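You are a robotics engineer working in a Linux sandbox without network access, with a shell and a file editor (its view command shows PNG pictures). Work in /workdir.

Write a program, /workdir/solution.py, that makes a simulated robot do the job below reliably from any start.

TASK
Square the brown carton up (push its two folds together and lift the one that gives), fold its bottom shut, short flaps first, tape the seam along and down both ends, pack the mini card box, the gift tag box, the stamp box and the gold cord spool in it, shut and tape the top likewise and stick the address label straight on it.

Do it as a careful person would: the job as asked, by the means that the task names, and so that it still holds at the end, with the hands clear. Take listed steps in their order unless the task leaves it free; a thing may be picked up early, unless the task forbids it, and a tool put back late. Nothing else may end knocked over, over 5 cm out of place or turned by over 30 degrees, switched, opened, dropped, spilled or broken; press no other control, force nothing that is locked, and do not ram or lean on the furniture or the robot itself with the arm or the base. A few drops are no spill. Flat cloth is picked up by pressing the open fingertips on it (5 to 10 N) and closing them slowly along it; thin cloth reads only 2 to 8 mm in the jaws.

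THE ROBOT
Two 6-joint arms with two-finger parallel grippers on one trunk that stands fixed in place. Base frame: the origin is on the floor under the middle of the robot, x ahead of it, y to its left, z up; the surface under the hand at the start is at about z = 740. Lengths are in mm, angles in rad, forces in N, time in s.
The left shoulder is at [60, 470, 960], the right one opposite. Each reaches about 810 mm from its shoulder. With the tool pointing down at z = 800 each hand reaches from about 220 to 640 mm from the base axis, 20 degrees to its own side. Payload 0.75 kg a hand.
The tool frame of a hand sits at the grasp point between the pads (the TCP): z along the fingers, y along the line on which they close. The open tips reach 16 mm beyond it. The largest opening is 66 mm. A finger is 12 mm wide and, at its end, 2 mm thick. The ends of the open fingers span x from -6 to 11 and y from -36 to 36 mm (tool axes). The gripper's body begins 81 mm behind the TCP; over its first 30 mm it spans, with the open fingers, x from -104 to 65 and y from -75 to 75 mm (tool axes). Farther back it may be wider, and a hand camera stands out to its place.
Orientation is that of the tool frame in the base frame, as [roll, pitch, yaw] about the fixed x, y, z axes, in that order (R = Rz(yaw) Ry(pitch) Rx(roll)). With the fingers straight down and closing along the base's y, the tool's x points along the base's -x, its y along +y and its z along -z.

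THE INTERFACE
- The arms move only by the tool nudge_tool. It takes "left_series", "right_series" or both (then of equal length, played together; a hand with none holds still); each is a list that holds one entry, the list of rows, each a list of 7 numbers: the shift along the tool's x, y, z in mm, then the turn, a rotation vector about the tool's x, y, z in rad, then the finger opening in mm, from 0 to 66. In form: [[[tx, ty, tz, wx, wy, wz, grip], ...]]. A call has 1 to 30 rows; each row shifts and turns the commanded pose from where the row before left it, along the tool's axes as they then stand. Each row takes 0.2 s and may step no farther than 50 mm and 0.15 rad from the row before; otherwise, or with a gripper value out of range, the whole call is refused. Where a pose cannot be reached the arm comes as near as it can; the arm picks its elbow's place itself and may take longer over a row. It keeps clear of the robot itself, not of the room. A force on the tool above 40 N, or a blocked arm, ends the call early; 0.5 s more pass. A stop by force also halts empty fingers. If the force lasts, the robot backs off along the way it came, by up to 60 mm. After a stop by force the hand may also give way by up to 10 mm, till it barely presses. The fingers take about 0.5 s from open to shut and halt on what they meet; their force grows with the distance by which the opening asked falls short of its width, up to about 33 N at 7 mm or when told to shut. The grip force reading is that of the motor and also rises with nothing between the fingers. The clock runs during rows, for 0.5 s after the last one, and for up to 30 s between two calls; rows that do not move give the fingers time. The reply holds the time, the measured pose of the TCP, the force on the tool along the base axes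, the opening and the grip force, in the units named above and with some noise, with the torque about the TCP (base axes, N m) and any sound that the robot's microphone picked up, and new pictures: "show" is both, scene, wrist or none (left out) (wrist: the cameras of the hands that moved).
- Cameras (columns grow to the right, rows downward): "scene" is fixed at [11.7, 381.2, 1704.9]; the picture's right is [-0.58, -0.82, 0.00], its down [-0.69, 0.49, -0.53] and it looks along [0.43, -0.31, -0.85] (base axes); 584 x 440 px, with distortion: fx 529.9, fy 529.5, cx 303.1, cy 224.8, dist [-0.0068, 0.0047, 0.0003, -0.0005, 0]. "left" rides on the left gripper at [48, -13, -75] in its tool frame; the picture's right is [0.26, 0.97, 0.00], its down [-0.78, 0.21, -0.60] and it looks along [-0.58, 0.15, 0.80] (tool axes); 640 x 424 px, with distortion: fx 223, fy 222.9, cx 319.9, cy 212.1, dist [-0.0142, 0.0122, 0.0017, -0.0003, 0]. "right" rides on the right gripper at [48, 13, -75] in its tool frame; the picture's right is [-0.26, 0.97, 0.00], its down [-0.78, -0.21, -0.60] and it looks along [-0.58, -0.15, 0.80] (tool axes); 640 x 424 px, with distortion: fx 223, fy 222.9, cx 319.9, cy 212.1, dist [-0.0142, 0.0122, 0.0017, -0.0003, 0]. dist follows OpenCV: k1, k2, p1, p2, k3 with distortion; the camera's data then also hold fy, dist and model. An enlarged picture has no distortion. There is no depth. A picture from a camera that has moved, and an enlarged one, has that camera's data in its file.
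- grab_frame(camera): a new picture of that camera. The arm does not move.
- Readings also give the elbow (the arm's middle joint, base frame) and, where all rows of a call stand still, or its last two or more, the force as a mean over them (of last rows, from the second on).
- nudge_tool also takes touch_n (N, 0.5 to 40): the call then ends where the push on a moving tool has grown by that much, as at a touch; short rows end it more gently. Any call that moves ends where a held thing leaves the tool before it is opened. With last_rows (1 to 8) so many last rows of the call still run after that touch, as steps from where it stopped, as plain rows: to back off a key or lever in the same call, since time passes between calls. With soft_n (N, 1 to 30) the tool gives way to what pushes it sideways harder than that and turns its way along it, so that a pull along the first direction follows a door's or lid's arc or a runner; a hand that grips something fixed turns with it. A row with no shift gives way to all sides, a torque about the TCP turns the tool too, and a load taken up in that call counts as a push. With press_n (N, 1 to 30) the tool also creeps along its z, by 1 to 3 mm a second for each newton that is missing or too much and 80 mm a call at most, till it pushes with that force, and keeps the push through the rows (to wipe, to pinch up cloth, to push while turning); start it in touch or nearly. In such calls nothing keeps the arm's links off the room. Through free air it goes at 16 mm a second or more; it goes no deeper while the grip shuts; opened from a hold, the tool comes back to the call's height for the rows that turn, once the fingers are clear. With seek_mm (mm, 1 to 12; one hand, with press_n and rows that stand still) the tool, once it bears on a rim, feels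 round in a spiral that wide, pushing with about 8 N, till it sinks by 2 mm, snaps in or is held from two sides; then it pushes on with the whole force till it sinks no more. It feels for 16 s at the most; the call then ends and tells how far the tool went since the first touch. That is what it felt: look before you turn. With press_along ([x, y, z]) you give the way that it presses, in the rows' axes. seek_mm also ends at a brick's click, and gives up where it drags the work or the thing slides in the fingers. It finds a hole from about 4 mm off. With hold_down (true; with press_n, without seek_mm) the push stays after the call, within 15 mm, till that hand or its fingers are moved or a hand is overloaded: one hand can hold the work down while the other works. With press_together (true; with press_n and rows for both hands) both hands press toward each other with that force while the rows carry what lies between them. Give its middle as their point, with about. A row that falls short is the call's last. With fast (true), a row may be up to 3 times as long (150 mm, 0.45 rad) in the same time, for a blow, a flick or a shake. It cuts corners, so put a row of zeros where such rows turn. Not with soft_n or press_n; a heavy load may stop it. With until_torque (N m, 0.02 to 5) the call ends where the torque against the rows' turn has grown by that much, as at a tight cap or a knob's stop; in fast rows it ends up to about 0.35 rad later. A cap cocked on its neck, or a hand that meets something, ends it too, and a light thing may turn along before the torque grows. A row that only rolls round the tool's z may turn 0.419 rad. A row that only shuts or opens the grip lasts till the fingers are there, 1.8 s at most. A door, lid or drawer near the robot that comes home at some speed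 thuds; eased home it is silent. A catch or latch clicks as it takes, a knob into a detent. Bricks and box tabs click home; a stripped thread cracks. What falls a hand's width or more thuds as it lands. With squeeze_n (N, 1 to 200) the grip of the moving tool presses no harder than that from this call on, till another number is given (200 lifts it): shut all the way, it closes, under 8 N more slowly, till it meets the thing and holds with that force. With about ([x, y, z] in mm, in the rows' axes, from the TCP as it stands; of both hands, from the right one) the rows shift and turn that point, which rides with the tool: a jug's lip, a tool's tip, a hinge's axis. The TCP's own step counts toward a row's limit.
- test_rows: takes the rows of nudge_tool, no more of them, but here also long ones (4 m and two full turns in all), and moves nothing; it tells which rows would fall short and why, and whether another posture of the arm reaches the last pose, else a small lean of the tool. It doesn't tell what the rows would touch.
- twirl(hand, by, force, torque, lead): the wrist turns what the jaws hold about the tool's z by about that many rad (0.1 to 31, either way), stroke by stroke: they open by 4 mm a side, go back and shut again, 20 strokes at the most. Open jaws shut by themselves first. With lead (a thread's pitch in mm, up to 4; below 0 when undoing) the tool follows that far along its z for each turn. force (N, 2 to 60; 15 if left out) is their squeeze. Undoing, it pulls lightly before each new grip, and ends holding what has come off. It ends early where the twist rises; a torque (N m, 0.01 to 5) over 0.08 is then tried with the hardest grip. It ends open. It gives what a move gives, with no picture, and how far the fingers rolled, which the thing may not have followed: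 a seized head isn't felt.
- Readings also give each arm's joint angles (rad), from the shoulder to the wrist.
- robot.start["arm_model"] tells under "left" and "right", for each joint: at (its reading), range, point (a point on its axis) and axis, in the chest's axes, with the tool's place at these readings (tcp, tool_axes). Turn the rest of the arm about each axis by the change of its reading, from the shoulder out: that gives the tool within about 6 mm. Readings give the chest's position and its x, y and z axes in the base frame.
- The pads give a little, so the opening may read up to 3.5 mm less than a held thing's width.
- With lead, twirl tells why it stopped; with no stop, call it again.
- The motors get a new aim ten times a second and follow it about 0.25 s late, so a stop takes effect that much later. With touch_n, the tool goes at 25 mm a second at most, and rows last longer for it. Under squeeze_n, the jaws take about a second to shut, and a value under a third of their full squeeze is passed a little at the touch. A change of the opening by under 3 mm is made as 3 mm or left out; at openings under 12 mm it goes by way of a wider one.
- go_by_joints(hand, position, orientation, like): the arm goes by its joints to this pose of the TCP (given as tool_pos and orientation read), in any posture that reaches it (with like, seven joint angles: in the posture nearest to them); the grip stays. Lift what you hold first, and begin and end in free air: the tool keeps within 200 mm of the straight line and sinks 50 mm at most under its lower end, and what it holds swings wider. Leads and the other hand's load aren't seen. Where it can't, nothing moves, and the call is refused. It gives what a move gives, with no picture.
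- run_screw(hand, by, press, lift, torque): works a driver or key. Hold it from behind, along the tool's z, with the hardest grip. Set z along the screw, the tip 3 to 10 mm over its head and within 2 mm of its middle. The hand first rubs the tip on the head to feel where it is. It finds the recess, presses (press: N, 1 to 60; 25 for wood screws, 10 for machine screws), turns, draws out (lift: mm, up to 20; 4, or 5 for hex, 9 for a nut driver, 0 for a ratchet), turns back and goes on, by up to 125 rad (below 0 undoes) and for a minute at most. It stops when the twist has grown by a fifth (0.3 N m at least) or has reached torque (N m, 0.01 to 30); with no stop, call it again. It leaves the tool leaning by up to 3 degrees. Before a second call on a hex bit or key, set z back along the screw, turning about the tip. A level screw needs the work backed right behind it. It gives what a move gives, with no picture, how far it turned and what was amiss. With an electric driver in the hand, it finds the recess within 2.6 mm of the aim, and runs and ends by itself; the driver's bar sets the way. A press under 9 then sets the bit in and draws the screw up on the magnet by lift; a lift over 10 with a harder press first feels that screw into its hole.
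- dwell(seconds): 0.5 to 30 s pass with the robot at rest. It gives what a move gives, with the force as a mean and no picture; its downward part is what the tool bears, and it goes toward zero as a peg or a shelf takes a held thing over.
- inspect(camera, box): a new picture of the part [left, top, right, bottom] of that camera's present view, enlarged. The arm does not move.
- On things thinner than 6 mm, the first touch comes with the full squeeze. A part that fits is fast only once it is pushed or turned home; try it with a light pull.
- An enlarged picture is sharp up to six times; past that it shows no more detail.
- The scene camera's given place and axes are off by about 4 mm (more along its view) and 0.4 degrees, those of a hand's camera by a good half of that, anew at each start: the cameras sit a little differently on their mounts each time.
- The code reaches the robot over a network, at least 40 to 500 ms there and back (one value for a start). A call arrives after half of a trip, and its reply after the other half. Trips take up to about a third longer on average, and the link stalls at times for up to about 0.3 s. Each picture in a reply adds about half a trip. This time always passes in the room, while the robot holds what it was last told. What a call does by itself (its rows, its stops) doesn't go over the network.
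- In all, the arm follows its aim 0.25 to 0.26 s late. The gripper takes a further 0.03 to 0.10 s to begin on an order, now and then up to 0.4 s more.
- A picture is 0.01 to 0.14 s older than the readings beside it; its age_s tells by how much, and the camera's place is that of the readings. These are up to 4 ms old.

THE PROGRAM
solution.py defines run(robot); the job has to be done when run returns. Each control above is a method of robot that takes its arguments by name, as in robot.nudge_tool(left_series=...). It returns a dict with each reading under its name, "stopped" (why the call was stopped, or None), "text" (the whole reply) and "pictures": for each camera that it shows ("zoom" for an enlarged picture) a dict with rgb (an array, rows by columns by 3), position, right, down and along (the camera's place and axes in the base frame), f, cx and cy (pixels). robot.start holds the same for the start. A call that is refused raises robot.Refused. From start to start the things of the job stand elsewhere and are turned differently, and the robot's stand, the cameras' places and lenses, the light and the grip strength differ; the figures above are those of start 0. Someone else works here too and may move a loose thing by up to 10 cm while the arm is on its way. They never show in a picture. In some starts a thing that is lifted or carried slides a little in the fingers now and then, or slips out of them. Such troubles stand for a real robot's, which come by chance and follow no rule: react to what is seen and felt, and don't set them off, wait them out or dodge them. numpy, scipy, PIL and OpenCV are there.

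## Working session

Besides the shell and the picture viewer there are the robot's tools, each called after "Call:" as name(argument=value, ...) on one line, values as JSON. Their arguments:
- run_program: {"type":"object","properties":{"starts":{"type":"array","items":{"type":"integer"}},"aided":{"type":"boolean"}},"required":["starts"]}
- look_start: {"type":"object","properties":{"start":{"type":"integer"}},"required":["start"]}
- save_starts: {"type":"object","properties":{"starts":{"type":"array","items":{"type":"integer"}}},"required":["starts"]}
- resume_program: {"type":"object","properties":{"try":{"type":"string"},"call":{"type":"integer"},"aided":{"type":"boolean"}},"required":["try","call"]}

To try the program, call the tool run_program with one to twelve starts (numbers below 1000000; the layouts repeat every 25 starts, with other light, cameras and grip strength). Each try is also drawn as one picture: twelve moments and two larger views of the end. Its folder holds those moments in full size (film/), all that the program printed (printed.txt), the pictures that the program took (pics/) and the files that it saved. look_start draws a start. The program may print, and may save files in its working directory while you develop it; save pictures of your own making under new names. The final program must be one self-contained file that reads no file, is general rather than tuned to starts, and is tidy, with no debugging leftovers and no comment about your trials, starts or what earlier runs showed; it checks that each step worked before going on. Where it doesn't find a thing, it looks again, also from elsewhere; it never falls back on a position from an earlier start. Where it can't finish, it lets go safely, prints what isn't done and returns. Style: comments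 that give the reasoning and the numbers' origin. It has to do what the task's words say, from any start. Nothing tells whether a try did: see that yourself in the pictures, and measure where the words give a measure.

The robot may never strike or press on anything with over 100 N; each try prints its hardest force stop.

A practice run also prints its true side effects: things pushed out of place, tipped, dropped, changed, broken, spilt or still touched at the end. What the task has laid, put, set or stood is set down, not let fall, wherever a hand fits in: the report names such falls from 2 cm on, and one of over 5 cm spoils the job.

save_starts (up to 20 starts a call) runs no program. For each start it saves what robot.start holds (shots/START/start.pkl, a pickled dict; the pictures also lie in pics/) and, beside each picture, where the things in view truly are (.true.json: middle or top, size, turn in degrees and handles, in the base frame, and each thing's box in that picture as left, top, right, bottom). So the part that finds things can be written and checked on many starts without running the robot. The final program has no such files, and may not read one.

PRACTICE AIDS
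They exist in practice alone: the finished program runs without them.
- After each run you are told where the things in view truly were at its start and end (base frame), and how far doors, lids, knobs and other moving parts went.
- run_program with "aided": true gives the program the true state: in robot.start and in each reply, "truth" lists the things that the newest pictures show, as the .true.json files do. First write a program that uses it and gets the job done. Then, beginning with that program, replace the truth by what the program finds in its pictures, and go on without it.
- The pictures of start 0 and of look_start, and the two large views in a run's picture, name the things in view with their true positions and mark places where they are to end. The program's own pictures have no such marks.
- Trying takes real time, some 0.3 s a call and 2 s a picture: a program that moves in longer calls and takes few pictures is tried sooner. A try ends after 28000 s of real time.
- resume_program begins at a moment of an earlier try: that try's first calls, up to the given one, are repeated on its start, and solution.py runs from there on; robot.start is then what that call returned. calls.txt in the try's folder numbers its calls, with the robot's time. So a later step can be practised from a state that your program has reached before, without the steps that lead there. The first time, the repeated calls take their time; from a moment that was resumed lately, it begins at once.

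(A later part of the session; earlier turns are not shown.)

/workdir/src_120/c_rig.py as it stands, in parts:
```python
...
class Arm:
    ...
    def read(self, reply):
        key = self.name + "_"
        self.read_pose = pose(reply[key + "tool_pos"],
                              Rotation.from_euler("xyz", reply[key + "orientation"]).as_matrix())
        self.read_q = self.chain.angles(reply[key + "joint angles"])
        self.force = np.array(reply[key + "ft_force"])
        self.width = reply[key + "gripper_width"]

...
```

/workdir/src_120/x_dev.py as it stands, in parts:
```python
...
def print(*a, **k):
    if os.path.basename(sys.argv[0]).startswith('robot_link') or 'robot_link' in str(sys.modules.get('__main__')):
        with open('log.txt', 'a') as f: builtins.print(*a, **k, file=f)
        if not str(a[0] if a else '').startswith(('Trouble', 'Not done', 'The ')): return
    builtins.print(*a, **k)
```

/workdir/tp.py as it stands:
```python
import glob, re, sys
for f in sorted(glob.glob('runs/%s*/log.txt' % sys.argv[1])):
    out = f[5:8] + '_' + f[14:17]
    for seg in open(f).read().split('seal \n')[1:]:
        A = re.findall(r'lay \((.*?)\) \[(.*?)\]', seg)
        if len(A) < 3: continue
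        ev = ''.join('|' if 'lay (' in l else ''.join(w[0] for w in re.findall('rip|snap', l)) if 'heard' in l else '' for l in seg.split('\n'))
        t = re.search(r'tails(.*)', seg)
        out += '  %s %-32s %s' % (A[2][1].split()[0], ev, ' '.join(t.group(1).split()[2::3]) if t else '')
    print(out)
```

Call:
run_program(starts=[311,320,322,325,234,274], aided=true)

```text
start 311: the program ran to its end; ended at 1664 s after 773 calls; force stops 0; side effects: none; picture: runs/122_start311/film.png
truly, at the start (base frame, mm): brown carton middle [485.0, 12.0, 742.0], turned -89.0 degrees; mini card box middle [604.0, 282.0, 761.0], turned -86.0 degrees; brown carton inside top [441.0, 11.0, 823.0], turned -89.0 degrees; gift tag box middle [514.0, 274.0, 758.0], turned -91.0 degrees; stamp box middle [425.0, 319.0, 759.0], turned -84.0 degrees; gold cord spool middle [428.0, 224.0, 761.0], turned 92.0 degrees; address label middle [423.0, -536.0, 815.0], turned -72.0 degrees; brown carton back bottom flap middle [397.0, -150.0, 751.0], turned to 0.0 degrees (shut 90.0, open 0.0); brown carton right bottom flap middle [401.0, -180.0, 745.0], turned to -0.0 degrees (shut 90.0, open 0.0); brown carton front bottom flap middle [394.0, 10.0, 742.0], turned to 0.0 degrees (shut 90.0, open 0.0); brown carton left bottom flap middle [397.0, 40.0, 748.0], turned to 0.0 degrees (shut 90.0, open 0.0); brown carton back wall middle [488.0, -148.0, 751.0], turned to 178.0 degrees (shut 90.0, open 0.0); goods tray middle [514.0, 279.0, 745.0], turned -88.0 degrees; brown carton left wall middle [485.0, 42.0, 748.0], turned to 2.0 degrees (shut 90.0, open 0.0); brown carton back top flap middle [580.0, -146.0, 751.0], turned to 0.0 degrees (shut 90.0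, open 0.0); red tape gun middle [482.0, -321.0, 769.0], turned 0.0 degrees
truly, at the end (base frame, mm): brown carton middle [465.0, 61.0, 792.0], turned -36.0 degrees; address label middle [398.0, -40.0, 845.0], turned -126.0 degrees; brown carton left top flap middle [363.0, 36.0, 839.0], turned to 89.9 degrees (shut 90.0, open 0.0); brown carton back top flap middle [398.0, -43.0, 843.0], turned to 90.2 degrees (shut 90.0, open 0.0); brown carton front top flap middle [441.0, 28.0, 843.0], turned to 90.2 degrees (shut 90.0, open 0.0); brown carton left wall middle [329.0, 58.0, 792.0], turned to 87.7 degrees (shut 90.0, open 0.0); brown carton back wall middle [374.0, -75.0, 792.0], turned to 92.3 degrees (shut 90.0, open 0.0); brown carton right top flap middle [477.0, -50.0, 836.0], turned to 94.1 degrees (shut 90.0, open 0.0); brown carton right wall middle [510.0, -73.0, 792.0], turned to 87.7 degrees (shut 90.0, open 0.0); red tape gun middle [495.0, -331.0, 769.0], turned 4.0 degrees; goods tray middle [514.0, 279.0, 745.0], turned -88.0 degrees; brown carton right bottom flap middle [476.0, -50.0, 745.0], turned to 89.7 degrees (shut 90.0, open 0.0); label feeder middle [447.0, -528.0, 777.0], turned -72.0 degrees
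truly, parts that move: brown carton back bottom flap turns from 90 (shut) to 0 (open) degrees: 0 at the start, -38.3 to 90.4 on the way, 90 at the end; brown carton right bottom flap turns from 90 (shut) to 0 (open) degrees: -0 at the start, -0.1 to 153.9 on the way, 89.7 at the end; brown carton front bottom flap turns from 90 (shut) to 0 (open) degrees: 0 at the start, -48.5 to 90.4 on the way, 90 at the end; brown carton left bottom flap turns from 90 (shut) to 0 (open) degrees: 0 at the start, 0 to 151.4 on the way, 89.7 at the end; brown carton back wall turns from 90 (shut) to 0 (open) degrees: 178 at the start, 45 to 178 on the way, 92.3 at the end; brown carton left wall turns from 90 (shut) to 0 (open) degrees: 2 at the start, 2 to 135 on the way, 87.7 at the end; brown carton back top flap turns from 90 (shut) to 0 (open) degrees: 0 at the start, -48.5 to 90.4 on the way, 90.2 at the end; brown carton right wall turns from 90 (shut) to 0 (open) degrees: 2 at the start, 2 to 135 on the way, 87.7 at the end
Trouble: the gold cord spool has moved.
Trouble: a move did not run through.
The carton is packed, taped and labelled; the label is 0.3 degrees off the seam.

start 320: the program ran to its end; ended at 1354 s after 726 calls; force stops 0; side effects: none; picture: runs/122_start320/film.png
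truly, at the start (base frame, mm): brown carton middle [432.0, 30.0, 742.0], turned -90.0 degrees; mini card box middle [505.0, 285.0, 761.0], turned -86.0 degrees; brown carton inside top [387.0, 30.0, 823.0], turned -90.0 degrees; gift tag box middle [416.0, 277.0, 758.0], turned -91.0 degrees; stamp box middle [326.0, 322.0, 759.0], turned -84.0 degrees; gold cord spool middle [329.0, 227.0, 761.0], turned 92.0 degrees; address label middle [346.0, -517.0, 815.0], turned -98.0 degrees; goods tray middle [415.0, 282.0, 745.0], turned -88.0 degrees; brown carton back bottom flap middle [340.0, -129.0, 751.0], turned to 0.0 degrees (shut 90.0, open 0.0); brown carton right bottom flap middle [343.0, -160.0, 745.0], turned to -0.0 degrees (shut 90.0, open 0.0); brown carton back wall middle [431.0, -130.0, 751.0], turned to 178.0 degrees (shut 90.0, open 0.0); brown carton left bottom flap middle [345.0, 60.0, 748.0], turned to 0.0 degrees (shut 90.0, open 0.0); brown carton left wall middle [432.0, 60.0, 748.0], turned to 2.0 degrees (shut 90.0, open 0.0); brown carton front bottom flap middle [341.0, 30.0, 742.0], turned to 0.0 degrees (shut 90.0, open 0.0); brown carton back top flap middle [522.0, -131.0, 751.0], turned to 0.0 degrees (shut 90.0, open 0.0); brown carton left top flap middle [520.0, 59.0, 748.0], turned to 0.0 degrees (shut 90.0, open 0.0)
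truly, at the end (base frame, mm): brown carton middle [473.0, 56.0, 792.0], turned -37.0 degrees; address label middle [405.0, -44.0, 845.0], turned 54.0 degrees; brown carton left top flap middle [370.0, 32.0, 839.0], turned to 90.0 degrees (shut 90.0, open 0.0); brown carton back top flap middle [405.0, -46.0, 843.0], turned to 90.2 degrees (shut 90.0, open 0.0); brown carton front top flap middle [448.0, 24.0, 843.0], turned to 90.2 degrees (shut 90.0, open 0.0); brown carton right top flap middle [483.0, -55.0, 837.0], turned to 93.0 degrees (shut 90.0, open 0.0); brown carton back wall middle [380.0, -79.0, 792.0], turned to 92.4 degrees (shut 90.0, open 0.0); brown carton left wall middle [337.0, 55.0, 792.0], turned to 87.6 degrees (shut 90.0, open 0.0); red tape gun middle [426.0, -314.0, 769.0], turned -13.0 degrees; goods tray middle [415.0, 282.0, 745.0], turned -88.0 degrees; brown carton right wall middle [516.0, -78.0, 792.0], turned to 87.6 degrees (shut 90.0, open 0.0); label feeder middle [371.0, -521.0, 777.0], turned -98.0 degrees
truly, parts that move: brown carton back bottom flap turns from 90 (shut) to 0 (open) degrees: 0 at the start, -41.1 to 90.4 on the way, 90 at the end; brown carton right bottom flap turns from 90 (shut) to 0 (open) degrees: -0 at the start, -0.1 to 154 on the way, 89.7 at the end; brown carton back wall turns from 90 (shut) to 0 (open) degrees: 178 at the start, 45 to 178 on the way, 92.4 at the end; brown carton left bottom flap turns from 90 (shut) to 0 (open) degrees: 0 at the start, 0 to 151.5 on the way, 89.7 at the end; brown carton left wall turns from 90 (shut) to 0 (open) degrees: 2 at the start, 2 to 135 on the way, 87.6 at the end; brown carton front bottom flap turns from 90 (shut) to 0 (open) degrees: 0 at the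 start, -48.7 to 90.3 on the way, 90 at the end; brown carton back top flap turns from 90 (shut) to 0 (open) degrees: 0 at the start, -48.6 to 90.4 on the way, 90.2 at the end; brown carton left top flap turns from 90 (shut) to 0 (open) degrees: 0 at the start, 0 to 109.7 on the way, 90 at the end
The carton is packed, taped and labelled; the label is 0.3 degrees off the seam.

start 322: the program ran to its end; ended at 1309 s after 728 calls; force stops 0; side effects: none; picture: runs/122_start322/film.png
truly, at the start (base frame, mm): brown carton middle [499.0, 164.0, 742.0], turned -103.0 degrees; mini card box middle [587.0, 410.0, 761.0], turned -89.0 degrees; brown carton inside top [456.0, 174.0, 823.0], turned -103.0 degrees; gift tag box middle [497.0, 407.0, 758.0], turned -94.0 degrees; stamp box middle [409.0, 456.0, 759.0], turned -87.0 degrees; gold cord spool middle [408.0, 361.0, 761.0], turned 89.0 degrees; address label middle [452.0, -427.0, 815.0], turned -104.0 degrees; brown carton back bottom flap middle [374.0, 29.0, 751.0], turned to 0.0 degrees (shut 90.0, open 0.0); brown carton right bottom flap middle [371.0, -1.0, 745.0], turned to -0.0 degrees (shut 90.0, open 0.0); brown carton back wall middle [463.0, 8.0, 751.0], turned to 178.0 degrees (shut 90.0, open 0.0); brown carton right wall middle [457.0, -21.0, 745.0], turned to 2.0 degrees (shut 90.0, open 0.0); goods tray middle [497.0, 412.0, 745.0], turned -91.0 degrees; brown carton front bottom flap middle [410.0, 185.0, 742.0], turned to 0.0 degrees (shut 90.0, open 0.0); brown carton left bottom flap middle [421.0, 213.0, 748.0], turned to 0.0 degrees (shut 90.0, open 0.0); brown carton right top flap middle [542.0, -41.0, 745.0], turned to -0.0 degrees (shut 90.0, open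 0.0); brown carton back top flap middle [552.0, -12.0, 751.0], turned to 0.0 degrees (shut 90.0, open 0.0)
truly, at the end (base frame, mm): brown carton middle [465.0, 49.0, 792.0], turned -36.0 degrees; address label middle [396.0, -51.0, 845.0], turned 54.0 degrees; brown carton left top flap middle [363.0, 24.0, 839.0], turned to 89.9 degrees (shut 90.0, open 0.0); brown carton back top flap middle [398.0, -54.0, 843.0], turned to 90.2 degrees (shut 90.0, open 0.0); brown carton front top flap middle [442.0, 16.0, 843.0], turned to 90.2 degrees (shut 90.0, open 0.0); brown carton right top flap middle [477.0, -62.0, 839.0], turned to 89.9 degrees (shut 90.0, open 0.0); brown carton back wall middle [374.0, -87.0, 792.0], turned to 92.4 degrees (shut 90.0, open 0.0); brown carton left wall middle [329.0, 46.0, 792.0], turned to 87.6 degrees (shut 90.0, open 0.0); brown carton right wall middle [510.0, -85.0, 792.0], turned to 87.6 degrees (shut 90.0, open 0.0); red tape gun middle [518.0, -253.0, 769.0], turned -13.0 degrees; label feeder middle [477.0, -433.0, 777.0], turned -104.0 degrees; goods tray middle [497.0, 412.0, 745.0], turned -91.0 degrees
truly, parts that move: brown carton back bottom flap turns from 90 (shut) to 0 (open) degrees: 0 at the start, -44.4 to 90.4 on the way, 90 at the end; brown carton right bottom flap turns from 90 (shut) to 0 (open) degrees: -0 at the start, -0.1 to 155 on the way, 89.7 at the end; brown carton back wall turns from 90 (shut) to 0 (open) degrees: 178 at the start, 45 to 178 on the way, 92.4 at the end; brown carton right wall turns from 90 (shut) to 0 (open) degrees: 2 at the start, 2 to 135 on the way, 87.6 at the end; brown carton front bottom flap turns from 90 (shut) to 0 (open) degrees: 0 at the start, -48.4 to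 90.3 on the way, 90 at the end; brown carton left bottom flap turns from 90 (shut) to 0 (open) degrees: 0 at the start, 0 to 151.8 on the way, 89.7 at the end; brown carton right top flap turns from 90 (shut) to 0 (open) degrees: -0 at the start, -0 to 150.5 on the way, 89.9 at the end; brown carton back top flap turns from 90 (shut) to 0 (open) degrees: 0 at the start, -47.6 to 90.3 on the way, 90.2 at the end
The carton is packed, taped and labelled; the label is 0.3 degrees off the seam.

start 325: the program ran to its end; ended at 1394 s after 745 calls; force stops 0; side effects: none; picture: runs/122_start325/film.png
truly, at the start (base frame, mm): brown carton middle [409.0, 135.0, 742.0], turned -105.0 degrees; mini card box middle [572.0, 436.0, 761.0], turned -72.0 degrees; brown carton inside top [365.0, 146.0, 823.0], turned -105.0 degrees; gift tag box middle [487.0, 406.0, 758.0], turned -77.0 degrees; stamp box middle [389.0, 427.0, 759.0], turned -70.0 degrees; gold cord spool middle [416.0, 336.0, 761.0], turned 106.0 degrees; address label middle [396.0, -424.0, 815.0], turned -85.0 degrees; brown carton back bottom flap middle [280.0, 3.0, 751.0], turned to 0.0 degrees (shut 90.0, open 0.0); brown carton back wall middle [368.0, -20.0, 751.0], turned to 178.0 degrees (shut 90.0, open 0.0); brown carton front bottom flap middle [320.0, 158.0, 742.0], turned to 0.0 degrees (shut 90.0, open 0.0); brown carton left bottom flap middle [331.0, 186.0, 748.0], turned to 0.0 degrees (shut 90.0, open 0.0); brown carton back top flap middle [457.0, -43.0, 751.0], turned to 0.0 degrees (shut 90.0, open 0.0); brown carton left wall middle [416.0, 164.0, 748.0], turned to 2.0 degrees (shut 90.0, open 0.0); brown carton front top flap middle [497.0, 112.0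, 742.0], turned to 0.0 degrees (shut 90.0, open 0.0); brown carton left top flap middle [501.0, 142.0, 748.0], turned to 0.0 degrees (shut 90.0, open 0.0); goods tray middle [486.0, 411.0, 745.0], turned -74.0 degrees
truly, at the end (base frame, mm): brown carton middle [472.0, 61.0, 792.0], turned -37.0 degrees; address label middle [407.0, -40.0, 845.0], turned -128.0 degrees; brown carton left top flap middle [370.0, 37.0, 839.0], turned to 89.9 degrees (shut 90.0, open 0.0); brown carton back top flap middle [404.0, -41.0, 843.0], turned to 90.2 degrees (shut 90.0, open 0.0); brown carton front top flap middle [448.0, 28.0, 843.0], turned to 90.2 degrees (shut 90.0, open 0.0); brown carton left wall middle [336.0, 60.0, 792.0], turned to 87.7 degrees (shut 90.0, open 0.0); brown carton back wall middle [380.0, -74.0, 792.0], turned to 92.3 degrees (shut 90.0, open 0.0); brown carton right top flap middle [482.0, -50.0, 837.0], turned to 93.2 degrees (shut 90.0, open 0.0); red tape gun middle [487.0, -230.0, 769.0], turned -15.0 degrees; brown carton right wall middle [516.0, -73.0, 792.0], turned to 87.7 degrees (shut 90.0, open 0.0); brown carton left bottom flap middle [370.0, 37.0, 745.0], turned to 89.7 degrees (shut 90.0, open 0.0); label feeder middle [422.0, -422.0, 777.0], turned -85.0 degrees; goods tray middle [486.0, 411.0, 745.0], turned -74.0 degrees
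truly, parts that move: brown carton back bottom flap turns from 90 (shut) to 0 (open) degrees: 0 at the start, -40.8 to 90.4 on the way, 90 at the end; brown carton back wall turns from 90 (shut) to 0 (open) degrees: 178 at the start, 45.6 to 178 on the way, 92.3 at the end; brown carton front bottom flap turns from 90 (shut) to 0 (open) degrees: 0 at the start, -48.5 to 90.4 on the way, 90 at the end; brown carton left bottom flap turns from 90 (shut) to 0 (open) degrees: 0 at the start, 0 to 151.4 on the way, 89.7 at the end; brown carton back top flap turns from 90 (shut) to 0 (open) degrees: 0 at the start, -48.3 to 90.4 on the way, 90.2 at the end; brown carton left wall turns from 90 (shut) to 0 (open) degrees: 2 at the start, 2 to 134.4 on the way, 87.7 at the end; brown carton front top flap turns from 90 (shut) to 0 (open) degrees: 0 at the start, -41.3 to 90.4 on the way, 90.2 at the end; brown carton left top flap turns from 90 (shut) to 0 (open) degrees: 0 at the start, 0 to 109.8 on the way, 89.9 at the end
The carton is packed, taped and labelled; the label is 1.8 degrees off the seam.

start 234: the program ran to its end; ended at 812 s after 433 calls; force stops 0; side effects: swap gun is still touched; picture: runs/122_start234/film.png
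truly, at the start (base frame, mm): brown carton middle [444.0, 69.0, 742.0], turned -78.0 degrees; mini card box middle [534.0, 369.0, 761.0], turned -85.0 degrees; brown carton inside top [400.0, 60.0, 823.0], turned -78.0 degrees; gift tag box middle [445.0, 358.0, 758.0], turned -90.0 degrees; stamp box middle [354.0, 401.0, 759.0], turned -83.0 degrees; gold cord spool middle [360.0, 306.0, 761.0], turned 93.0 degrees; address label middle [401.0, -443.0, 815.0], turned -98.0 degrees; label feeder middle [427.0, -446.0, 777.0], turned -98.0 degrees; goods tray middle [445.0, 363.0, 745.0], turned -87.0 degrees; red t-shirt middle [638.0, -618.0, 779.0], its own corners (two of the hem, then the upper outer ends) [[624.0, -585.0, 746.0], [610.0, -608.0, 746.0], [655.0, -693.0, 745.0], [571.0, -519.0, 745.0]], the middle of its top edge [669.0, -566.0, 745.0], 20% lying open; shirt basket middle [633.0, -618.0, 765.0], turned -90.0 degrees; brown carton left wall middle [438.0, 99.0, 748.0], turned to 2.0 degrees (shut 90.0, open 0.0); brown carton left bottom flap middle [352.0, 81.0, 748.0], turned to 0.0 degrees (shut 90.0, open 0.0); brown carton left top flap middle [523.0, 117.0, 748.0], turned to 0.0 degrees (shut 90.0, open 0.0); brown carton front bottom flap middle [354.0, 51.0, 742.0], turned to 0.0 degrees (shut 90.0, open 0.0); brown carton front top flap middle [533.0, 88.0, 742.0], turned to 0.0 degrees (shut 90.0, open 0.0)
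truly, at the end (base frame, mm): brown carton middle [374.0, -85.0, 871.0], turned -34.0 degrees; mini card box middle [534.0, 369.0, 761.0], turned -85.0 degrees; brown carton inside top [421.0, -17.0, 916.0], turned -34.0 degrees; gift tag box middle [445.0, 358.0, 758.0], turned -90.0 degrees; stamp box middle [354.0, 401.0, 759.0], turned -83.0 degrees; gold cord spool middle [360.0, 306.0, 761.0], turned 93.0 degrees; address label middle [401.0, -443.0, 815.0], turned -98.0 degrees; brown carton left bottom flap middle [364.0, 20.0, 918.0], turned to 90.4 degrees (shut 90.0, open 0.0); brown carton front bottom flap middle [397.0, -51.0, 922.0], turned to 90.3 degrees (shut 90.0, open 0.0); brown carton back bottom flap middle [449.0, 13.0, 922.0], turned to 90.3 degrees (shut 90.0, open 0.0); brown carton left wall middle [331.0, 44.0, 871.0], turned to 87.6 degrees (shut 90.0, open 0.0); brown carton right bottom flap middle [483.0, -58.0, 917.0], turned to 91.8 degrees (shut 90.0, open 0.0); brown carton back wall middle [472.0, 47.0, 871.0], turned to 92.4 degrees (shut 90.0, open 0.0); brown carton right wall middle [516.0, -82.0, 871.0], turned to 87.6 degrees (shut 90.0, open 0.0); brown carton left top flap middle [331.0, 44.0, 784.0], turned to -0.0 degrees (shut 90.0, open 0.0); brown carton front top flap middle [375.0, -84.0, 780.0], turned to 0.9 degrees (shut 90.0, open 0.0)
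truly, parts that move: brown carton left wall turns from 90 (shut) to 0 (open) degrees: 2 at the start, 2 to 135 on the way, 87.6 at the end; brown carton left bottom flap turns from 90 (shut) to 0 (open) degrees: 0 at the start, 0 to 151.3 on the way, 90.4 at the end; brown carton left top flap turns from 90 (shut) to 0 (open) degrees: 0 at the start, 0 to 0 on the way, -0 at the end; brown carton front bottom flap turns from 90 (shut) to 0 (open) degrees: 0 at the start, -48.8 to 90.3 on the way, 90.3 at the end; brown carton front top flap turns from 90 (shut) to 0 (open) degrees: 0 at the start, -1.2 to 2.4 on the way, 0.9 at the end; brown carton back bottom flap turns from 90 (shut) to 0 (open) degrees: 0 at the start, -41.8 to 90.4 on the way, 90.3 at the end; brown carton back wall turns from 90 (shut) to 0 (open) degrees: 178 at the start, 45 to 178 on the way, 92.4 at the end; brown carton back top flap turns from 90 (shut) to 0 (open) degrees: 0 at the start, -1.2 to 1.7 on the way, 0.1 at the end
Trouble: a move did not run through.
Trouble: the cameras do not find the tape gun.
Trouble: the cameras do not find the tape gun.
Trouble: the cameras do not find the tape gun.
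Trouble: the cameras do not find the tape gun.
Not done: fold and tape the bottom, pack the mini card box, pack the gift tag box, pack the stamp box, pack the gold cord spool, shut and tape the top, put the tape gun back, stick the label on.

start 274: the program ran to its end; ended at 1348 s after 749 calls; force stops 0; side effects: none; picture: runs/122_start274/film.png
truly, at the start (base frame, mm): brown carton middle [464.0, 185.0, 742.0], turned -104.0 degrees; mini card box middle [605.0, 472.0, 761.0], turned -76.0 degrees; brown carton inside top [421.0, 196.0, 823.0], turned -104.0 degrees; gift tag box middle [518.0, 448.0, 758.0], turned -81.0 degrees; stamp box middle [422.0, 476.0, 759.0], turned -74.0 degrees; gold cord spool middle [442.0, 383.0, 761.0], turned 102.0 degrees; address label middle [426.0, -382.0, 815.0], turned -79.0 degrees; brown carton back bottom flap middle [336.0, 52.0, 751.0], turned to 0.0 degrees (shut 90.0, open 0.0); brown carton back wall middle [425.0, 30.0, 751.0], turned to 178.0 degrees (shut 90.0, open 0.0); brown carton right wall middle [417.0, 0.0, 745.0], turned to 2.0 degrees (shut 90.0, open 0.0); goods tray middle [517.0, 453.0, 745.0], turned -78.0 degrees; brown carton front bottom flap middle [375.0, 207.0, 742.0], turned to 0.0 degrees (shut 90.0, open 0.0); brown carton right top flap middle [502.0, -21.0, 745.0], turned to -0.0 degrees (shut 90.0, open 0.0); brown carton back top flap middle [513.0, 7.0, 751.0], turned to 0.0 degrees (shut 90.0, open 0.0); brown carton left bottom flap middle [387.0, 235.0, 748.0], turned to 0.0 degrees (shut 90.0, open 0.0); brown carton left wall middle [471.0, 214.0, 748.0], turned to 2.0 degrees (shut 90.0, open 0.0)
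truly, at the end (base frame, mm): brown carton middle [445.0, 78.0, 792.0], turned -37.0 degrees; address label middle [377.0, -22.0, 845.0], turned -127.0 degrees; brown carton left top flap middle [342.0, 54.0, 839.0], turned to 89.9 degrees (shut 90.0, open 0.0); brown carton back top flap middle [376.0, -24.0, 843.0], turned to 90.2 degrees (shut 90.0, open 0.0); brown carton front top flap middle [420.0, 45.0, 843.0], turned to 90.2 degrees (shut 90.0, open 0.0); brown carton left wall middle [308.0, 77.0, 792.0], turned to 87.7 degrees (shut 90.0, open 0.0); brown carton right top flap middle [455.0, -33.0, 839.0], turned to 89.9 degrees (shut 90.0, open 0.0); brown carton back wall middle [352.0, -57.0, 792.0], turned to 92.3 degrees (shut 90.0, open 0.0); brown carton right wall middle [488.0, -56.0, 792.0], turned to 87.7 degrees (shut 90.0, open 0.0); label feeder middle [452.0, -376.0, 777.0], turned -79.0 degrees; red tape gun middle [519.0, -190.0, 769.0], turned -10.0 degrees; brown carton right bottom flap middle [455.0, -33.0, 745.0], turned to 89.7 degrees (shut 90.0, open 0.0)
truly, parts that move: brown carton back bottom flap turns from 90 (shut) to 0 (open) degrees: 0 at the start, -42.9 to 90.4 on the way, 90 at the end; brown carton back wall turns from 90 (shut) to 0 (open) degrees: 178 at the start, 45 to 178 on the way, 92.3 at the end; brown carton right wall turns from 90 (shut) to 0 (open) degrees: 2 at the start, 2 to 135 on the way, 87.7 at the end; brown carton front bottom flap turns from 90 (shut) to 0 (open) degrees: 0 at the start, -48.6 to 90.4 on the way, 90 at the end; brown carton right top flap turns from 90 (shut) to 0 (open) degrees: -0 at the start, -0 to 150.5 on the way, 89.9 at the end; brown carton back top flap turns from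 90 (shut) to 0 (open) degrees: 0 at the start, -48.7 to 90.3 on the way, 90.2 at the end; brown carton left bottom flap turns from 90 (shut) to 0 (open) degrees: 0 at the start, 0 to 156.2 on the way, 89.7 at the end; brown carton left wall turns from 90 (shut) to 0 (open) degrees: 2 at the start, 2 to 135 on the way, 87.7 at the end
The carton is packed, taped and labelled; the label is 0.2 degrees off the seam.
```

```bash
cd /workdir; python3 tp.py 122; tail -60 runs/122_start234/log.txt | cut -c1-220; ls runs/122_start234/film
```

```text
122_234  82. |r|r||r|rr||r|rr||r|s            
122_274  79. r||r||r|rr||rr|rrr||r|r|s        62 54  77. |r|sr||r|rr||rr|rr||r|r|s        90 90
122_311  89. r||r||r|rr||r|rr|r|||rs          58 54  88. r||r||r|rr||r|rr|r|||rrs         90 78
122_320  91. r||r||r|rr||r|rr|r||r|rs         58 54  90. r||r||r|rr||r|rr|r|||rs          90 90
122_322  89. r||r||r|rr||r|rr|r|||rs          58 58  87. r||r||r|rr||rr|rr|r|||rs         90 74
122_325  88. r||r||r|rr||r|rr|r|||rrs         58 58  88. r|r|r||r|rr||rr|rr|r|||rs        90 90
carton [349] K[426 -19 871] hd -34 up[0 0 57] skew 88 F0[90,90,90,90] err 4
== 349 seal 
   pick look right 0.06 (-165,62,0)
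   pick look right 0.02 (-165,62,0)
   pick look right 0.08 (-115,62,0)
   pick look right 0.11 (-215,62,0)
Trouble: the cameras do not find the tape gun.
   ['seal', 'locate']
   strip 274.94 371.90
   strip 274.89 371.93
   seek 0.79
carton [369] K[425 -18 871] hd -34 up[0 0 57] skew 88 F0[90,90,90,90] err 4
   pick look left 0.00 (112,46,0)
   pick look right 0.11 (-112,46,0)
   strip 365.34 476.11
   fit 476.11 0.83
carton [374] K[426 -18 871] hd -34 up[0 0 57] skew 88 F0[90,90,90,89] err 4
== 374 seal 
   pick look right 0.06 (-165,62,0)
   pick look right 0.02 (-165,62,0)
   pick look right 0.08 (-115,62,0)
   pick look right 0.11 (-215,62,0)
Trouble: the cameras do not find the tape gun.
   ['seal', 'locate']
   strip 283.43 377.43
   strip 281.76 377.46
   seek 0.80
carton [394] K[426 -18 871] hd -34 up[0 0 57] skew 88 F0[90,90,90,89] err 4
   pick look left 0.00 (112,46,0)
   pick look right 0.11 (-112,46,0)
   strip 353.50 477.89
   fit 477.89 0.83
carton [399] K[426 -18 871] hd -34 up[0 0 57] skew 88 F0[90,89,90,89] err 3
== 399 seal 
   pick look right 0.06 (-165,62,0)
   pick look right 0.02 (-165,62,0)
   pick look right 0.08 (-115,62,0)
   pick look right 0.11 (-215,62,0)
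Trouble: the cameras do not find the tape gun.
   ['seal', 'locate']
   strip 274.69 365.12
   strip 274.37 365.35
   seek 0.79
carton [419] K[425 -18 872] hd -34 up[0 0 57] skew 88 F0[90,89,90,89] err 4
   pick look left 0.00 (112,46,0)
   pick look right 0.11 (-112,46,0)
   strip 358.61 475.27
   fit 475.27 0.83
carton [424] K[426 -18 871] hd -34 up[0 0 57] skew 88 F0[90,89,90,89] err 4
== 424 seal 
   strip 347.06 460.80
   strip 345.87 460.76
   seek 0.81
carton [428] K[426 -18 870] hd -34 up[0 0 57] skew 88 F0[90,89,90,89] err 3
   pick look left 0.00 (112,46,0)
   pick look right 0.00 (-112,46,0)
   strip 359.61 479.53
   fit 479.53 0.83
carton [433] K[426 -18 871] hd -34 up[0 0 57] skew 88 F0[90,89,90,89] err 4
Not done: fold and tape the bottom, pack the mini card box, pack the gift tag box, pack the stamp box, pack the gold cord spool, shut and tape the top, put the tape gun back, stick the label on.
00_0s.png
01_22s.png
02_67s.png
03_124s.png
04_180s.png
05_230s.png
06_277s.png
07_349s.png
08_443s.png
09_551s.png
10_680s.png
11_812s.png
```

View /workdir/runs/122_start234/film.png

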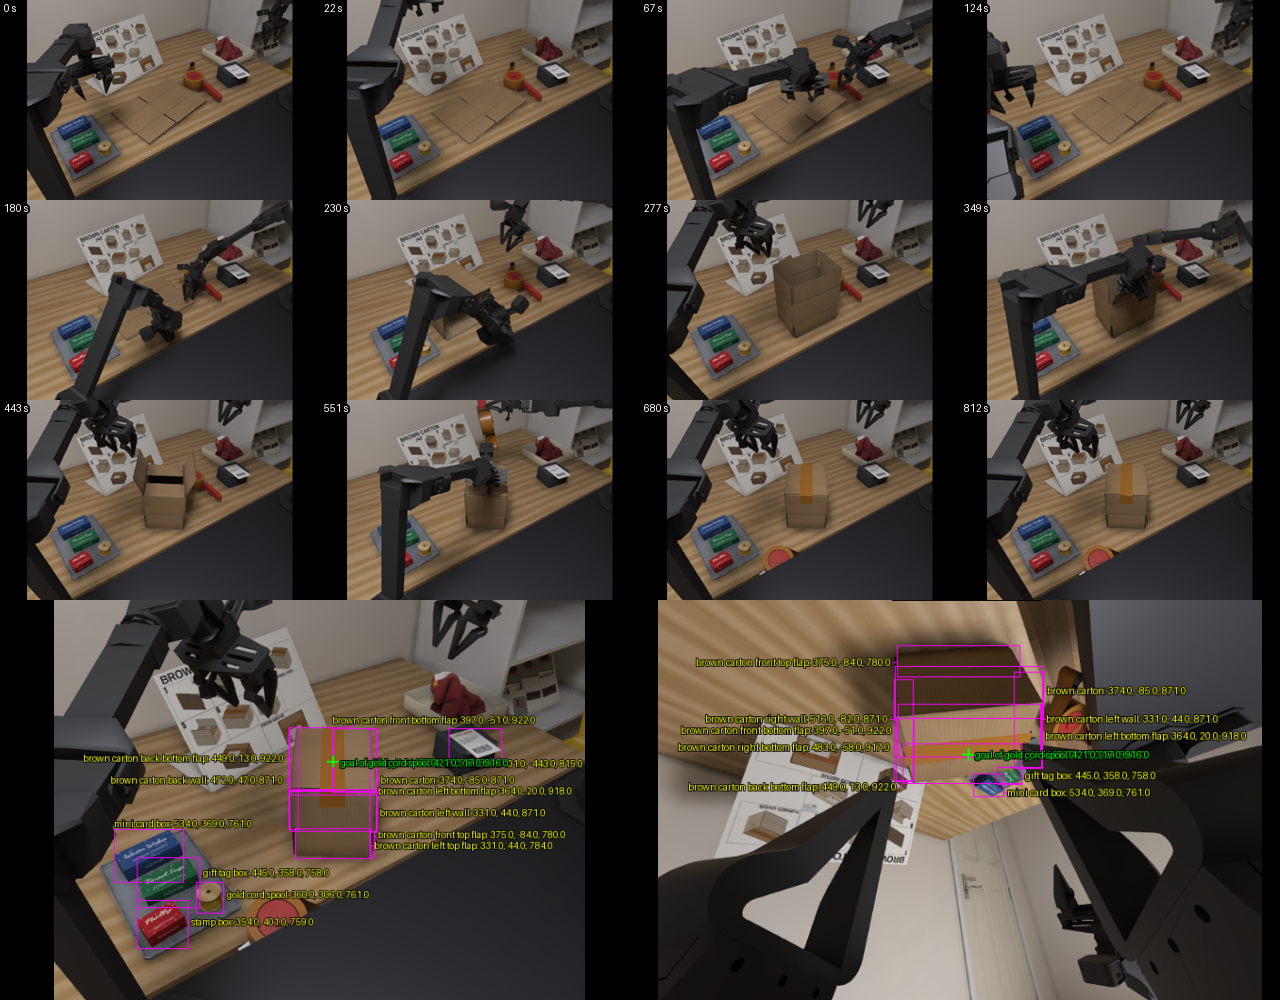

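```bash
cd /workdir && grep -n "== .* seal" runs/122_start234/log.txt | head -2; sed -n "$(grep -n '== .* seal' runs/122_start234/log.txt | head -1 | cut -d: -f1),+62p" runs/122_start234/log.txt | cut -c1-220; sed -n 300,335p runs/122_start234/calls.txt | cut -c1-200
```

```text
102:== 231 seal 
160:== 324 seal 
== 231 seal 
   pick look right 0.06 (-165,62,0)
located [235] tape [616 -323] -6 e[4 1 1]
   unmoved carton 0.86 [0. 0. 0.] 0.22
   strip 181.03 136.96
   shut [-40.83  -1.06   2.3 ] 0.82
carton [249] K[423 -18 872] hd -36 up[0 0 57] skew 87 F0[90,90,90,90] err 5
   pick handle the tape gun right 3.11 (z[ 0.  0. -1.] y[-0. -1.  0.],11,45,-15)
       #0 short -19 ball[-5 14 7] at[ 433 -286 761] strain 0.4[ 23 31 106 -165 -39 17]
   unmoved tape gun 0.85 [ 1. -1. -1.] 0.15
   pick handle the tape gun right 3.03 (z[ 0.  0. -1.] y[-0. -1.  0.],10,45,-15)
       #0 short -18 ball[-5 14 7] at[ 433 -287 761] strain 0.6[ 23 31 106 -166 -39 19]
   grasp tape gun [ 0.  1. -1.] [1. 1. 3.]
   grasp tape gun [ 1.  0. -2.] [-7. -3.  4.]
   held gun 0.73 [ -2.8  -1.6 -22.3  -0.3 -12.7  -1. ]
 roller [267] [146 -17 42] axis [4 -56 11] w22 err [0 -1 -3 1 -3 -3]
   held gun 0.84 [-1.1  0.3 -4.  -0.3 -2.1  0.3]
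 roller [271] [144 -1 -13] axis [1 -57 1] w22 err [1 3 -2 1 3 -2]
   lay (125.30,-42) [105.   1. -35.]
   [call 275] heard: rip
   lay (125.30,-42) [ 85.   0. -19.]
   [call 276] heard: rip
   lay (125.30,-5) [82.  0. 18.]
   held gun 0.78 [ 8.5 -0.3 -1.3  0.2 -8.   0.9]
 roller [280] [107 -22 18] axis [1 -57 8] w22 err [1 2 -2 2 1 -2]
   lay (96,11.80) [97.  0. 11.]
   [call 286] heard: rip
   lay (88,11.80) [101.  -0.   8.]
   [call 287] heard: rip, rip
   lay (20,11.80) [27. -2.  7.]
   held gun 0.76 [-2.   0.9 -2.5  0.6 -3.8 -0.7]
 roller [292] [20 -11 20] axis [0 -57 4] w22 err [2 3 -1 2 4 -1]
   pick hold the carton left 0.53 z[-0.29 -0.68 -0.67] y[-0.1   0.72 -0.69]
   lay (26,11.80) [30. -0. 13.]
   [call 299] heard: rip
   lay (-40,11.80) [-35.  -1.  12.]
   [call 300] heard: rip, rip
   lay (-110,11.80) [-111.   -2.    6.]
   held gun 0.76 [ 0.5  1.3  1.3 -0.3 -0.1  0.2]
 roller [304] [-143 1 -3] axis [0 -57 -1] w22 err [3 2 1 3 0 1]
   lay (-125.30,-20.90) [-112.   -1.  -12.]
   [call 309] heard: rip
   lay (-125.30,-20.90) [-84.   2.  15.]
   [call 310] heard: snap, thud | stopped in row 1 (right hand): the held thing left the tool; the commanded pose is now the measured one
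A move ended early: stopped in row 1 (right hand): the held thing left the tool; the commanded pose is now the measured one.
Trouble: a move did not run through.
   ['seal', 'tape', 'lay', 'go', 'move', 'ran']
   strip 127.12 197.07
   strip 127.22 197.07
   strip 127.21 197.07
   strip 127.17 197.05
   seek 0.82
carton [317] K[426 -17 872] hd -34 up[0 0 57] skew 88 F0[90,90,90,90] err 5
   pick look left 0.11 (112,46,0)
   pick look right 0.06 (-112,46,0)
   strip 369.48 481.78
   fit 481.78 0.83
carton [324] K[426 -18 871] hd -34 up[0 0 57] skew 88 F0[90,90,90,90] err 4
== 324 seal 
   pick look right 0.06 (-165,62,0)
   pick look right 0.02 (-165,62,0)
   pick look right 0.08 (-115,62,0)
   pick look right 0.11 (-215,62,0)
300 601.3 s nudge_tool
301 605.1 s nudge_tool
302 605.2 s inspect
303 605.5 s grab_frame
304 605.8 s inspect
305 607.2 s nudge_tool
306 608.5 s nudge_tool
307 609.7 s nudge_tool
308 611.3 s nudge_tool
309 612.6 s nudge_tool
310 613.5 s nudge_tool
311 614.4 s go_by_joints
312 615.2 s go_by_joints
313 616.7 s nudge_tool
314 618.7 s nudge_tool
315 618.8 s inspect
316 619.1 s grab_frame
317 619.4 s inspect
318 630.1 s nudge_tool
319 634.7 s go_by_joints
320 637.9 s nudge_tool
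321 640.4 s nudge_tool
322 640.5 s inspect
323 640.9 s inspect
324 641.1 s inspect
325 645.2 s nudge_tool
326 646.4 s nudge_tool
327 646.6 s inspect
328 646.9 s inspect
329 649.0 s nudge_tool
330 650.2 s nudge_tool
331 650.4 s inspect
332 650.7 s inspect
333 653.8 s nudge_tool
334 655.1 s nudge_tool
335 655.2 s grab_frame
```

```bash
cd /workdir && grep -l "left the tool" runs/1[0-2]*/log.txt | while read f; do echo "$f: $(grep -B400 'left the tool' $f | grep -o '== [0-9]* [a-z_]*\|\[call [0-9]*\].*left the tool' | grep -B1 'left the tool' | grep -v '^--' | sed 's/stopped.*//' | tr '\n' ' ' | cut -c1-200)"; done | grep -v "^[^:]*: == [0-9]* take_label \[call [0-9]*\] *$" | cut -c1-260 | head -70
```

```text
runs/101_start203/log.txt: == 387 pack [call 403]  
runs/101_start207/log.txt: == 339 seal [call 370]  
runs/104_start234/log.txt: == 465 pack [call 480]  == 604 seal [call 634]  
runs/106_start234/log.txt: == 604 seal [call 634]  == 649 seal [call 676]  
runs/109_start257/log.txt: == 423 pack [call 436]  
runs/109_start259/log.txt: == 571 seal [call 602]  == 810 take_label [call 825]  
runs/114_start274/log.txt: == 115 flare [call 138]  
runs/114_start277/log.txt: == 383 pack [call 398]  == 468 pack [call 482]  
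runs/117_start303/log.txt: == 388 pack [call 403]  
runs/117_start307/log.txt: == 571 seal [call 659] heard: thud |  
runs/119_start314/log.txt: == 490 pack [call 502]  
runs/120_start234/log.txt: == 420 pack [call 434] heard: thud |  
runs/120_start326/log.txt: == 441 pack [call 459]  
runs/122_start234/log.txt: == 231 seal [call 310] heard: snap, thud |  
runs/122_start311/log.txt: == 496 pack [call 513]  
```

```bash
cd /workdir && grep -n "def moved" -A8 src/*.py | cut -c1-160; sed -n 105,150p src/f_things.py; for r in 122_start234 121_start234 120_start234 122_start274 122_start320 117_start307; do echo $r; grep "held gun\|left the tool" runs/$r/log.txt | head -11 | cut -c1-80; done
```

```text
src/g_see.py:209:def moved(T, x):
src/g_see.py-210-    """The frame shifted by x[:3] and turned by x[3:6] (degrees), along and about the base's axes."""
src/g_see.py-211-    return pose(T[:3, 3] + x[:3], rot(np.asarray(x[3:6]) * DEG) @ T[:3, :3])
src/g_see.py-212-
src/g_see.py-213-
src/g_see.py-214-def search(sights, thing, T, reach, step):
src/g_see.py-215-    """The two likeliest frames of a thing, of those that are T shifted along the table within the reach, and turned."""
src/g_see.py-216-    shifts = np.mgrid[-reach:reach + 1:5.0, -reach:reach + 1:5.0, :1].reshape(3, -1, 1).transpose(1, 2, 0)
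src/g_see.py-217-    found = []


# The tape gun's frame: origin in the middle of its roller, x from the handle to the roller, z along the roller,
# upward as it lies on its side.
ROLLER = 11.8                               # radius
GUN_HEIGHT = 30.0                           # of its frame above the table
GUN_ROLL = np.array([-104.5, 58.5, 0])      # middle of the roll of tape
GUN_MIDDLE = np.array([-120.0, 50, 0])      # middle of gravity
GUN_TIP = np.array([-182.0, 31, -16])       # where the fingertips go
GUN_HELD = np.array([-182.0, 31, -5])       # where the pads then bear
GUN_HAND_ROOM = box(HERE, [-205, 0, -30], [-160, 78, 250])      # what the hand needs over the handle of the lying gun


def gun_balls():
    """As hand_balls, in the gun's frame; the roller itself is left out, since it is meant to touch."""
    rim = [(*(GUN_ROLL + 40 * level(a))[:2], z, 15, 6) for a in np.arange(8) * np.pi / 4 for z in (-15, 14)]
    return np.array(rim + [(x, 31, 0, 19, 8) for x in (-200, -230, -260, -285)]
                    + [(-38, 12, z, 16, 2) for z in (-14, 10)], float)


def gun_grip(tilt):
    """The hand takes the handle just behind the roll, where the weight twists the grip least, leaning forward
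    (degrees)."""
    return tip_pose(GUN_TIP + [0.7 * tilt, 0, 0], axes(ry(-tilt * DEG) @ -Z, y=-Y))


def gun_pose(roller, elevation, way):
    """The gun upright, with its handle pointing along `way` and raised by the elevation (degrees)."""
    return pose(roller, axes(np.cross(Z, way), x=-np.cos(elevation * DEG) * way - np.sin(elevation * DEG) * Z))


# Size of each of the goods, and its place in the carton: toward the left arm, across and above the floor. They
# are piled up at one end, so that the short flap at the other end has room to be creased.
GOODS = {"mini card box": ((120, 56, 34), (34, 38, 0)), "gift tag box": ((104, 54, 28), (36, -38, 0)),
         "stamp box": ((70, 48, 30), (35, 38, 34)), "gold cord spool": ((46, 46, 34), (35, -38, 28))}
ON_GOODS = 108      # degrees at which the other short flap comes to lie on the pile
ON_SIDE = pose([-17, 0, 23], ry(np.pi / 2))     # the spool's frame when it lies on its side, from under its middle


def good_balls(size):
    """As hand_balls, in the frame on the middle of a good's foot."""
    r = size[2] / 2
    return np.array([(x * (size[0] / 2 - r + 3), y * (size[1] / 2 - r + 3), r, r, 4)
                     for x in (-1, 0, 1) for y in (-1, 1)])


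122_start234
   held gun 0.73 [ -2.8  -1.6 -22.3  -0.3 -12.7  -1. ]
   held gun 0.84 [-1.1  0.3 -4.  -0.3 -2.1  0.3]
   held gun 0.78 [ 8.5 -0.3 -1.3  0.2 -8.   0.9]
   held gun 0.76 [-2.   0.9 -2.5  0.6 -3.8 -0.7]
   held gun 0.76 [ 0.5  1.3  1.3 -0.3 -0.1  0.2]
   [call 310] heard: snap, thud | stopped in row 1 (right hand): the held thing 
A move ended early: stopped in row 1 (right hand): the held thing left the tool;
121_start234
   held gun 0.83 [ 6.2 -1.   0.3 -0.3  4.5 -0.2]
   held gun 0.82 [ 0.2 -0.7  0.3  0.1  0.2  0.1]
   held gun 0.79 [ 6.9  0.8 -0.4  0.1  1.3  0.6]
   held gun 0.82 [-1.   0.1 -0.8  0.1 -0.  -1.6]
   held gun 0.77 [ 0.7  1.2  1.  -0.1  0.9  0.8]
120_start234
   held gun 0.84 [ 2.  -1.2  1.2 -0.6  4.9 -0.2]
   held gun 0.82 [ 0.5  0.   0.2  0.1 -0.3 -0.1]
   held gun 0.81 [6.2 0.  0.3 0.6 2.1 0.8]
   held gun 0.77 [-0.5  0.1 -1.6 -0.4 -0.5 -1.2]
   held gun 0.78 [ 0.5  1.3  0.9  0.  -1.5  0.4]
   [call 434] heard: thud | stopped in row 5 (left hand): the held thing left th
A move ended early: stopped in row 5 (left hand): the held thing left the tool; 
   held gun 0.81 [ 0.4 -1.4 -0.7 -0.4  3.3 -0.7]
   held gun 0.84 [ 3.2 -0.8  0.4  0.2  0.2  0.8]
   held gun 0.80 [ 6.8  0.6  0.4 -0.   1.   0.3]
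   held gun 0.79 [-0.1  0.  -1.8 -0.4 -0.9 -1.4]
122_start274
   held gun 0.86 [-0.2 -1.7 -0.5 -0.8  4.8 -0.3]
   held gun 0.85 [-0.6 -0.2 -0.2  0.2 -0.1 -0.1]
   held gun 0.79 [ 8.5  0.6 -0.4  0.   1.4  0.9]
   held gun 0.85 [ 0.   0.3 -0.1  0.4 -0.1 -1.4]
   held gun 0.80 [ 0.4  0.5  0.5  0.1 -0.7  0.9]
   held gun 0.86 [-0.9 -1.3 -1.2 -0.8  1.4 -0.3]
   held gun 0.83 [ 0.7 -0.1  0.2  0.1  0.1  0.1]
   held gun 0.83 [ 7.8 -0.5 -0.5  0.3  3.4  0.7]
   held gun 0.89 [-0.4  0.7 -0.3  0.   0.  -1.8]
   held gun 0.83 [ 0.4  0.5  0.5  0.5 -1.2  1.4]
122_start320
   held gun 0.85 [ 1.2 -0.4  0.9 -0.7  3.2  0. ]
   held gun 0.82 [ 0.3 -0.4  0.5 -0.8 -0.7 -0.2]
   held gun 0.86 [ 5.3  0.2 -0.3  1.2  2.5  1. ]
   held gun 0.88 [-0.5  0.8 -0.7  0.7 -0.5 -1.3]
   held gun 0.88 [-0.   0.4  0.7 -0.3 -0.1  0.4]
   held gun 0.85 [ 1.3 -0.9  0.6 -1.6  2.  -0.4]
   held gun 0.84 [ 2.5 -0.2  0.5  0.5  3.   0.7]
   held gun 0.86 [ 5.4 -0.1 -0.1  0.6  1.6  0.8]
   held gun 0.87 [-0.4  0.9 -0.5  0.5 -0.5 -1.4]
   held gun 0.88 [-0.2  0.4  1.2 -0.3 -0.9  0.5]
117_start307
   held gun 0.83 [-1.3 -1.4 -1.  -0.5  2.  -0.8]
   held gun 0.82 [-0.3 -0.3  0.1 -0.3 -0.1  0. ]
   held gun 0.87 [ 5.9  0.8 -0.6  0.7  0.6  1.3]
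   held gun 0.82 [ 1.2  0.8 -0.1  0.3 -0.7 -1.4]
   held gun 0.79 [ 0.4  0.6 -0.5 -0.2 -1.4  0.9]
   held gun 0.86 [ 0.4 -1.4  0.3 -0.2  2.6 -0.6]
   held gun 0.82 [ 0.3 -0.3  0.3 -0.7 -0.6  0.1]
   held gun 0.85 [ 7.   0.4 -0.1  0.5  1.8  1. ]
   held gun 0.89 [ 1.   0.3 -1.2  0.5 -0.2 -1.1]
   held gun 0.84 [-1.5  1.  -0.2 -0.1 -1.2  0.8]
   [call 659] heard: thud | stopped in row 23 (right hand): the held thing left 
```

```bash
cd /workdir && sed -n "$(grep -n '^class Job' src/h_job.py | cut -d: -f1),\$p" src/h_job.py; cat > hg.py <<'EOF'
import glob, re, numpy as np
rows = []
for f in sorted(glob.glob('runs/1[0-2]*/log.txt')):
    for k, seg in enumerate(re.split(r'== \d+ seal \n', open(f).read())[1:]):
        seg = seg.split('\n== ')[0]
        X = np.array([[float(v) for v in m.split()] for m in re.findall(r'held gun \S+ \[(.*?)\]', seg)])
        if len(X):
            C = np.cumsum(X, 0)
            rows.append((f[5:17], k, len(X), C[np.abs(C[:, 0]).argmax(), 0], C[np.abs(C[:, 2]).argmax(), 2], C[np.abs(C[:, 4]).argmax(), 4], np.abs(X[:, 2]).argmax(), re.findall(r'Trouble: (.*)', seg)[:1]))
print(len(rows))
A = np.array([r[3:6] for r in rows]); print(np.percentile(A, [1, 5, 50, 95, 99], axis=0).round(1))
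for r in rows:
    if abs(r[4]) > 5 or abs(r[5]) > 12 or abs(r[3]) > 18: print(*[round(v, 1) if isinstance(v, float) else v for v in r])
EOF
python3 hg.py
```

```text
class Job(Packing):
    """The order of the steps, and what to do when one goes wrong."""

    def back_off(self):
        """Take the load off the hands, let go of the carton and draw back from it."""
        rig, scene = self.rig, self.scene()
        if self.held and self.held.name != "label" and self.held.arm.width < EMPTY:
            self.forget_held()
        for arm in rig.arms.values():
            if not (self.held and self.held.arm is arm):
                arm.grip = min(OPEN, arm.width + 14)
        rig.move(speed=60, rest=3, **{h: arm.now for h, arm in rig.arms.items()})
        for h, arm in reversed(rig.arms.items()):
            T, away, up = arm.aim, -70 * arm.aim[:3, 2], 40 * Z
            if arm.load:
                away, up = 25 * unit(((T @ inv(self.grip))[:3, 3] - self.carton.T[:3, 3]) * [1, 1, 0]), 90 * Z
            elif scene.distance(T[:3, 3]) > 90:
                continue
            rig.move(speed=80, **{h: [within_reach(arm, T, shift) for shift in (away, away + up)]})

    def recover(self, keep=None):
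        """After trouble: get clear, see how the carton stands now, and put back what a hand holds, except `keep`."""
        self.back_off()
        if self.last_seen:
            self.seek_carton()
            if self.held and self.held.name != keep:
                self.put_back()
            self.bend_wrist(False)
            self.see_carton()

    def next_step(self):
        """What the carton, as last seen, needs next: a method and its arguments."""
        if self.last_seen is None:
            return self.survey,
        if self.fresh_tape:
            return self.check_tape if self.gun_home is None or self.gun_tries == TRIES else self.return_gun,
        if self.carton.T[2, 2] < -0.7 and not any(self.carton.taped):
            self.carton = self.carton.upended()     # both ends of the open tube are alike
        carton = self.carton
        folds, upright, (shut, bottom_shut) = carton.folds[0] / DEG, carton.T[2, 2], carton.taped
        if shut:
            return self.press_label if self.label_laid else self.lay_label if self.held else self.take_label,
        if upright < -0.7 and bottom_shut:
            return self.roll,
        if upright < 0.7:
            return self.stand_up if bottom_shut or carton.skew > 78 * DEG else self.square_up,
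        if folds[[1, 3]].min() > 35:
            return self.seal,
        # Long flaps wedge on short ones that stand 5 degrees above level; the one over the goods is held down instead.
        short = [(h, wanted > 45) for h, wanted in (("right", 86), ("left", 45 if bottom_shut else 86))
                 if folds[self.facing(0)[h]] < wanted]
        if not short or folds[[1, 3]].max() > 35:
            return self.crease_long,
        if folds[[1, 3]].max() > -12:
            return self.flare,
        if bottom_shut and self.goods:
            return self.pack, self.goods[0]
        return self.fold_short, *short[0]

    def undone(self):
        taped = self.last_seen.taped if self.last_seen else (False, False)
        parts = [("square the carton up", self.last_seen and abs(self.last_seen.skew / DEG - 90) < 12),
                 ("fold and tape the bottom", taped[1]),
                 *(("pack the " + name, name not in self.goods) for name in GOODS),
                 ("shut and tape the top", taped[0]),
                 ("put the tape gun back", self.gun_home is None),
                 ("stick the label on", self.done)]
        return [what for what, done in parts if not done]

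    def attempt(self, action, *arguments):
        """Tells whether the action ran through. A ValueError comes from a fit to pictures that show next to nothing."""
        try:
            action(*arguments)
        except (Trouble, ValueError) as trouble:
            print("Trouble: %s." % trouble)
            NOTE(traceback.format_exc() if isinstance(trouble, ValueError) else [f.name for f in traceback.extract_tb(trouble.__traceback__) if f.name != "g"][1:])
            return False
        return True

    def work(self):
        """Every step ends with a look, and the next is chosen by what was seen; so a failed step is taken again."""
        tries = Counter()
        while not self.done:
            step = self.next_step()
            stage = step, self.last_seen and self.last_seen.taped
            tries[stage] += 1
            recoveries = (self.attempt(self.recover, "label") for _ in range(3))
            if tries[stage] > TRIES or not (self.attempt(*step) or any(recoveries)):
                self.attempt(self.recover)
                break
        if self.undone():
            print("Not done: %s." % ", ".join(self.undone()))
202
[[  4.4 -18.5  -5.2]
 [  4.9  -3.8   2.1]
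 [  7.2  -1.4   4.5]
 [ 11.9   2.3   6.8]
 [ 13.7   3.    8.9]]
109_start259 0 5 19.0 1.8 6.0 0 []
114_start289 0 5 6.7 -25.6 -22.9 0 ['a move did not run through.']
120_start313 0 5 8.5 -18.6 -5.2 0 []
122_start234 0 5 4.6 -30.1 -26.7 0 ['a move did not run through.']
```

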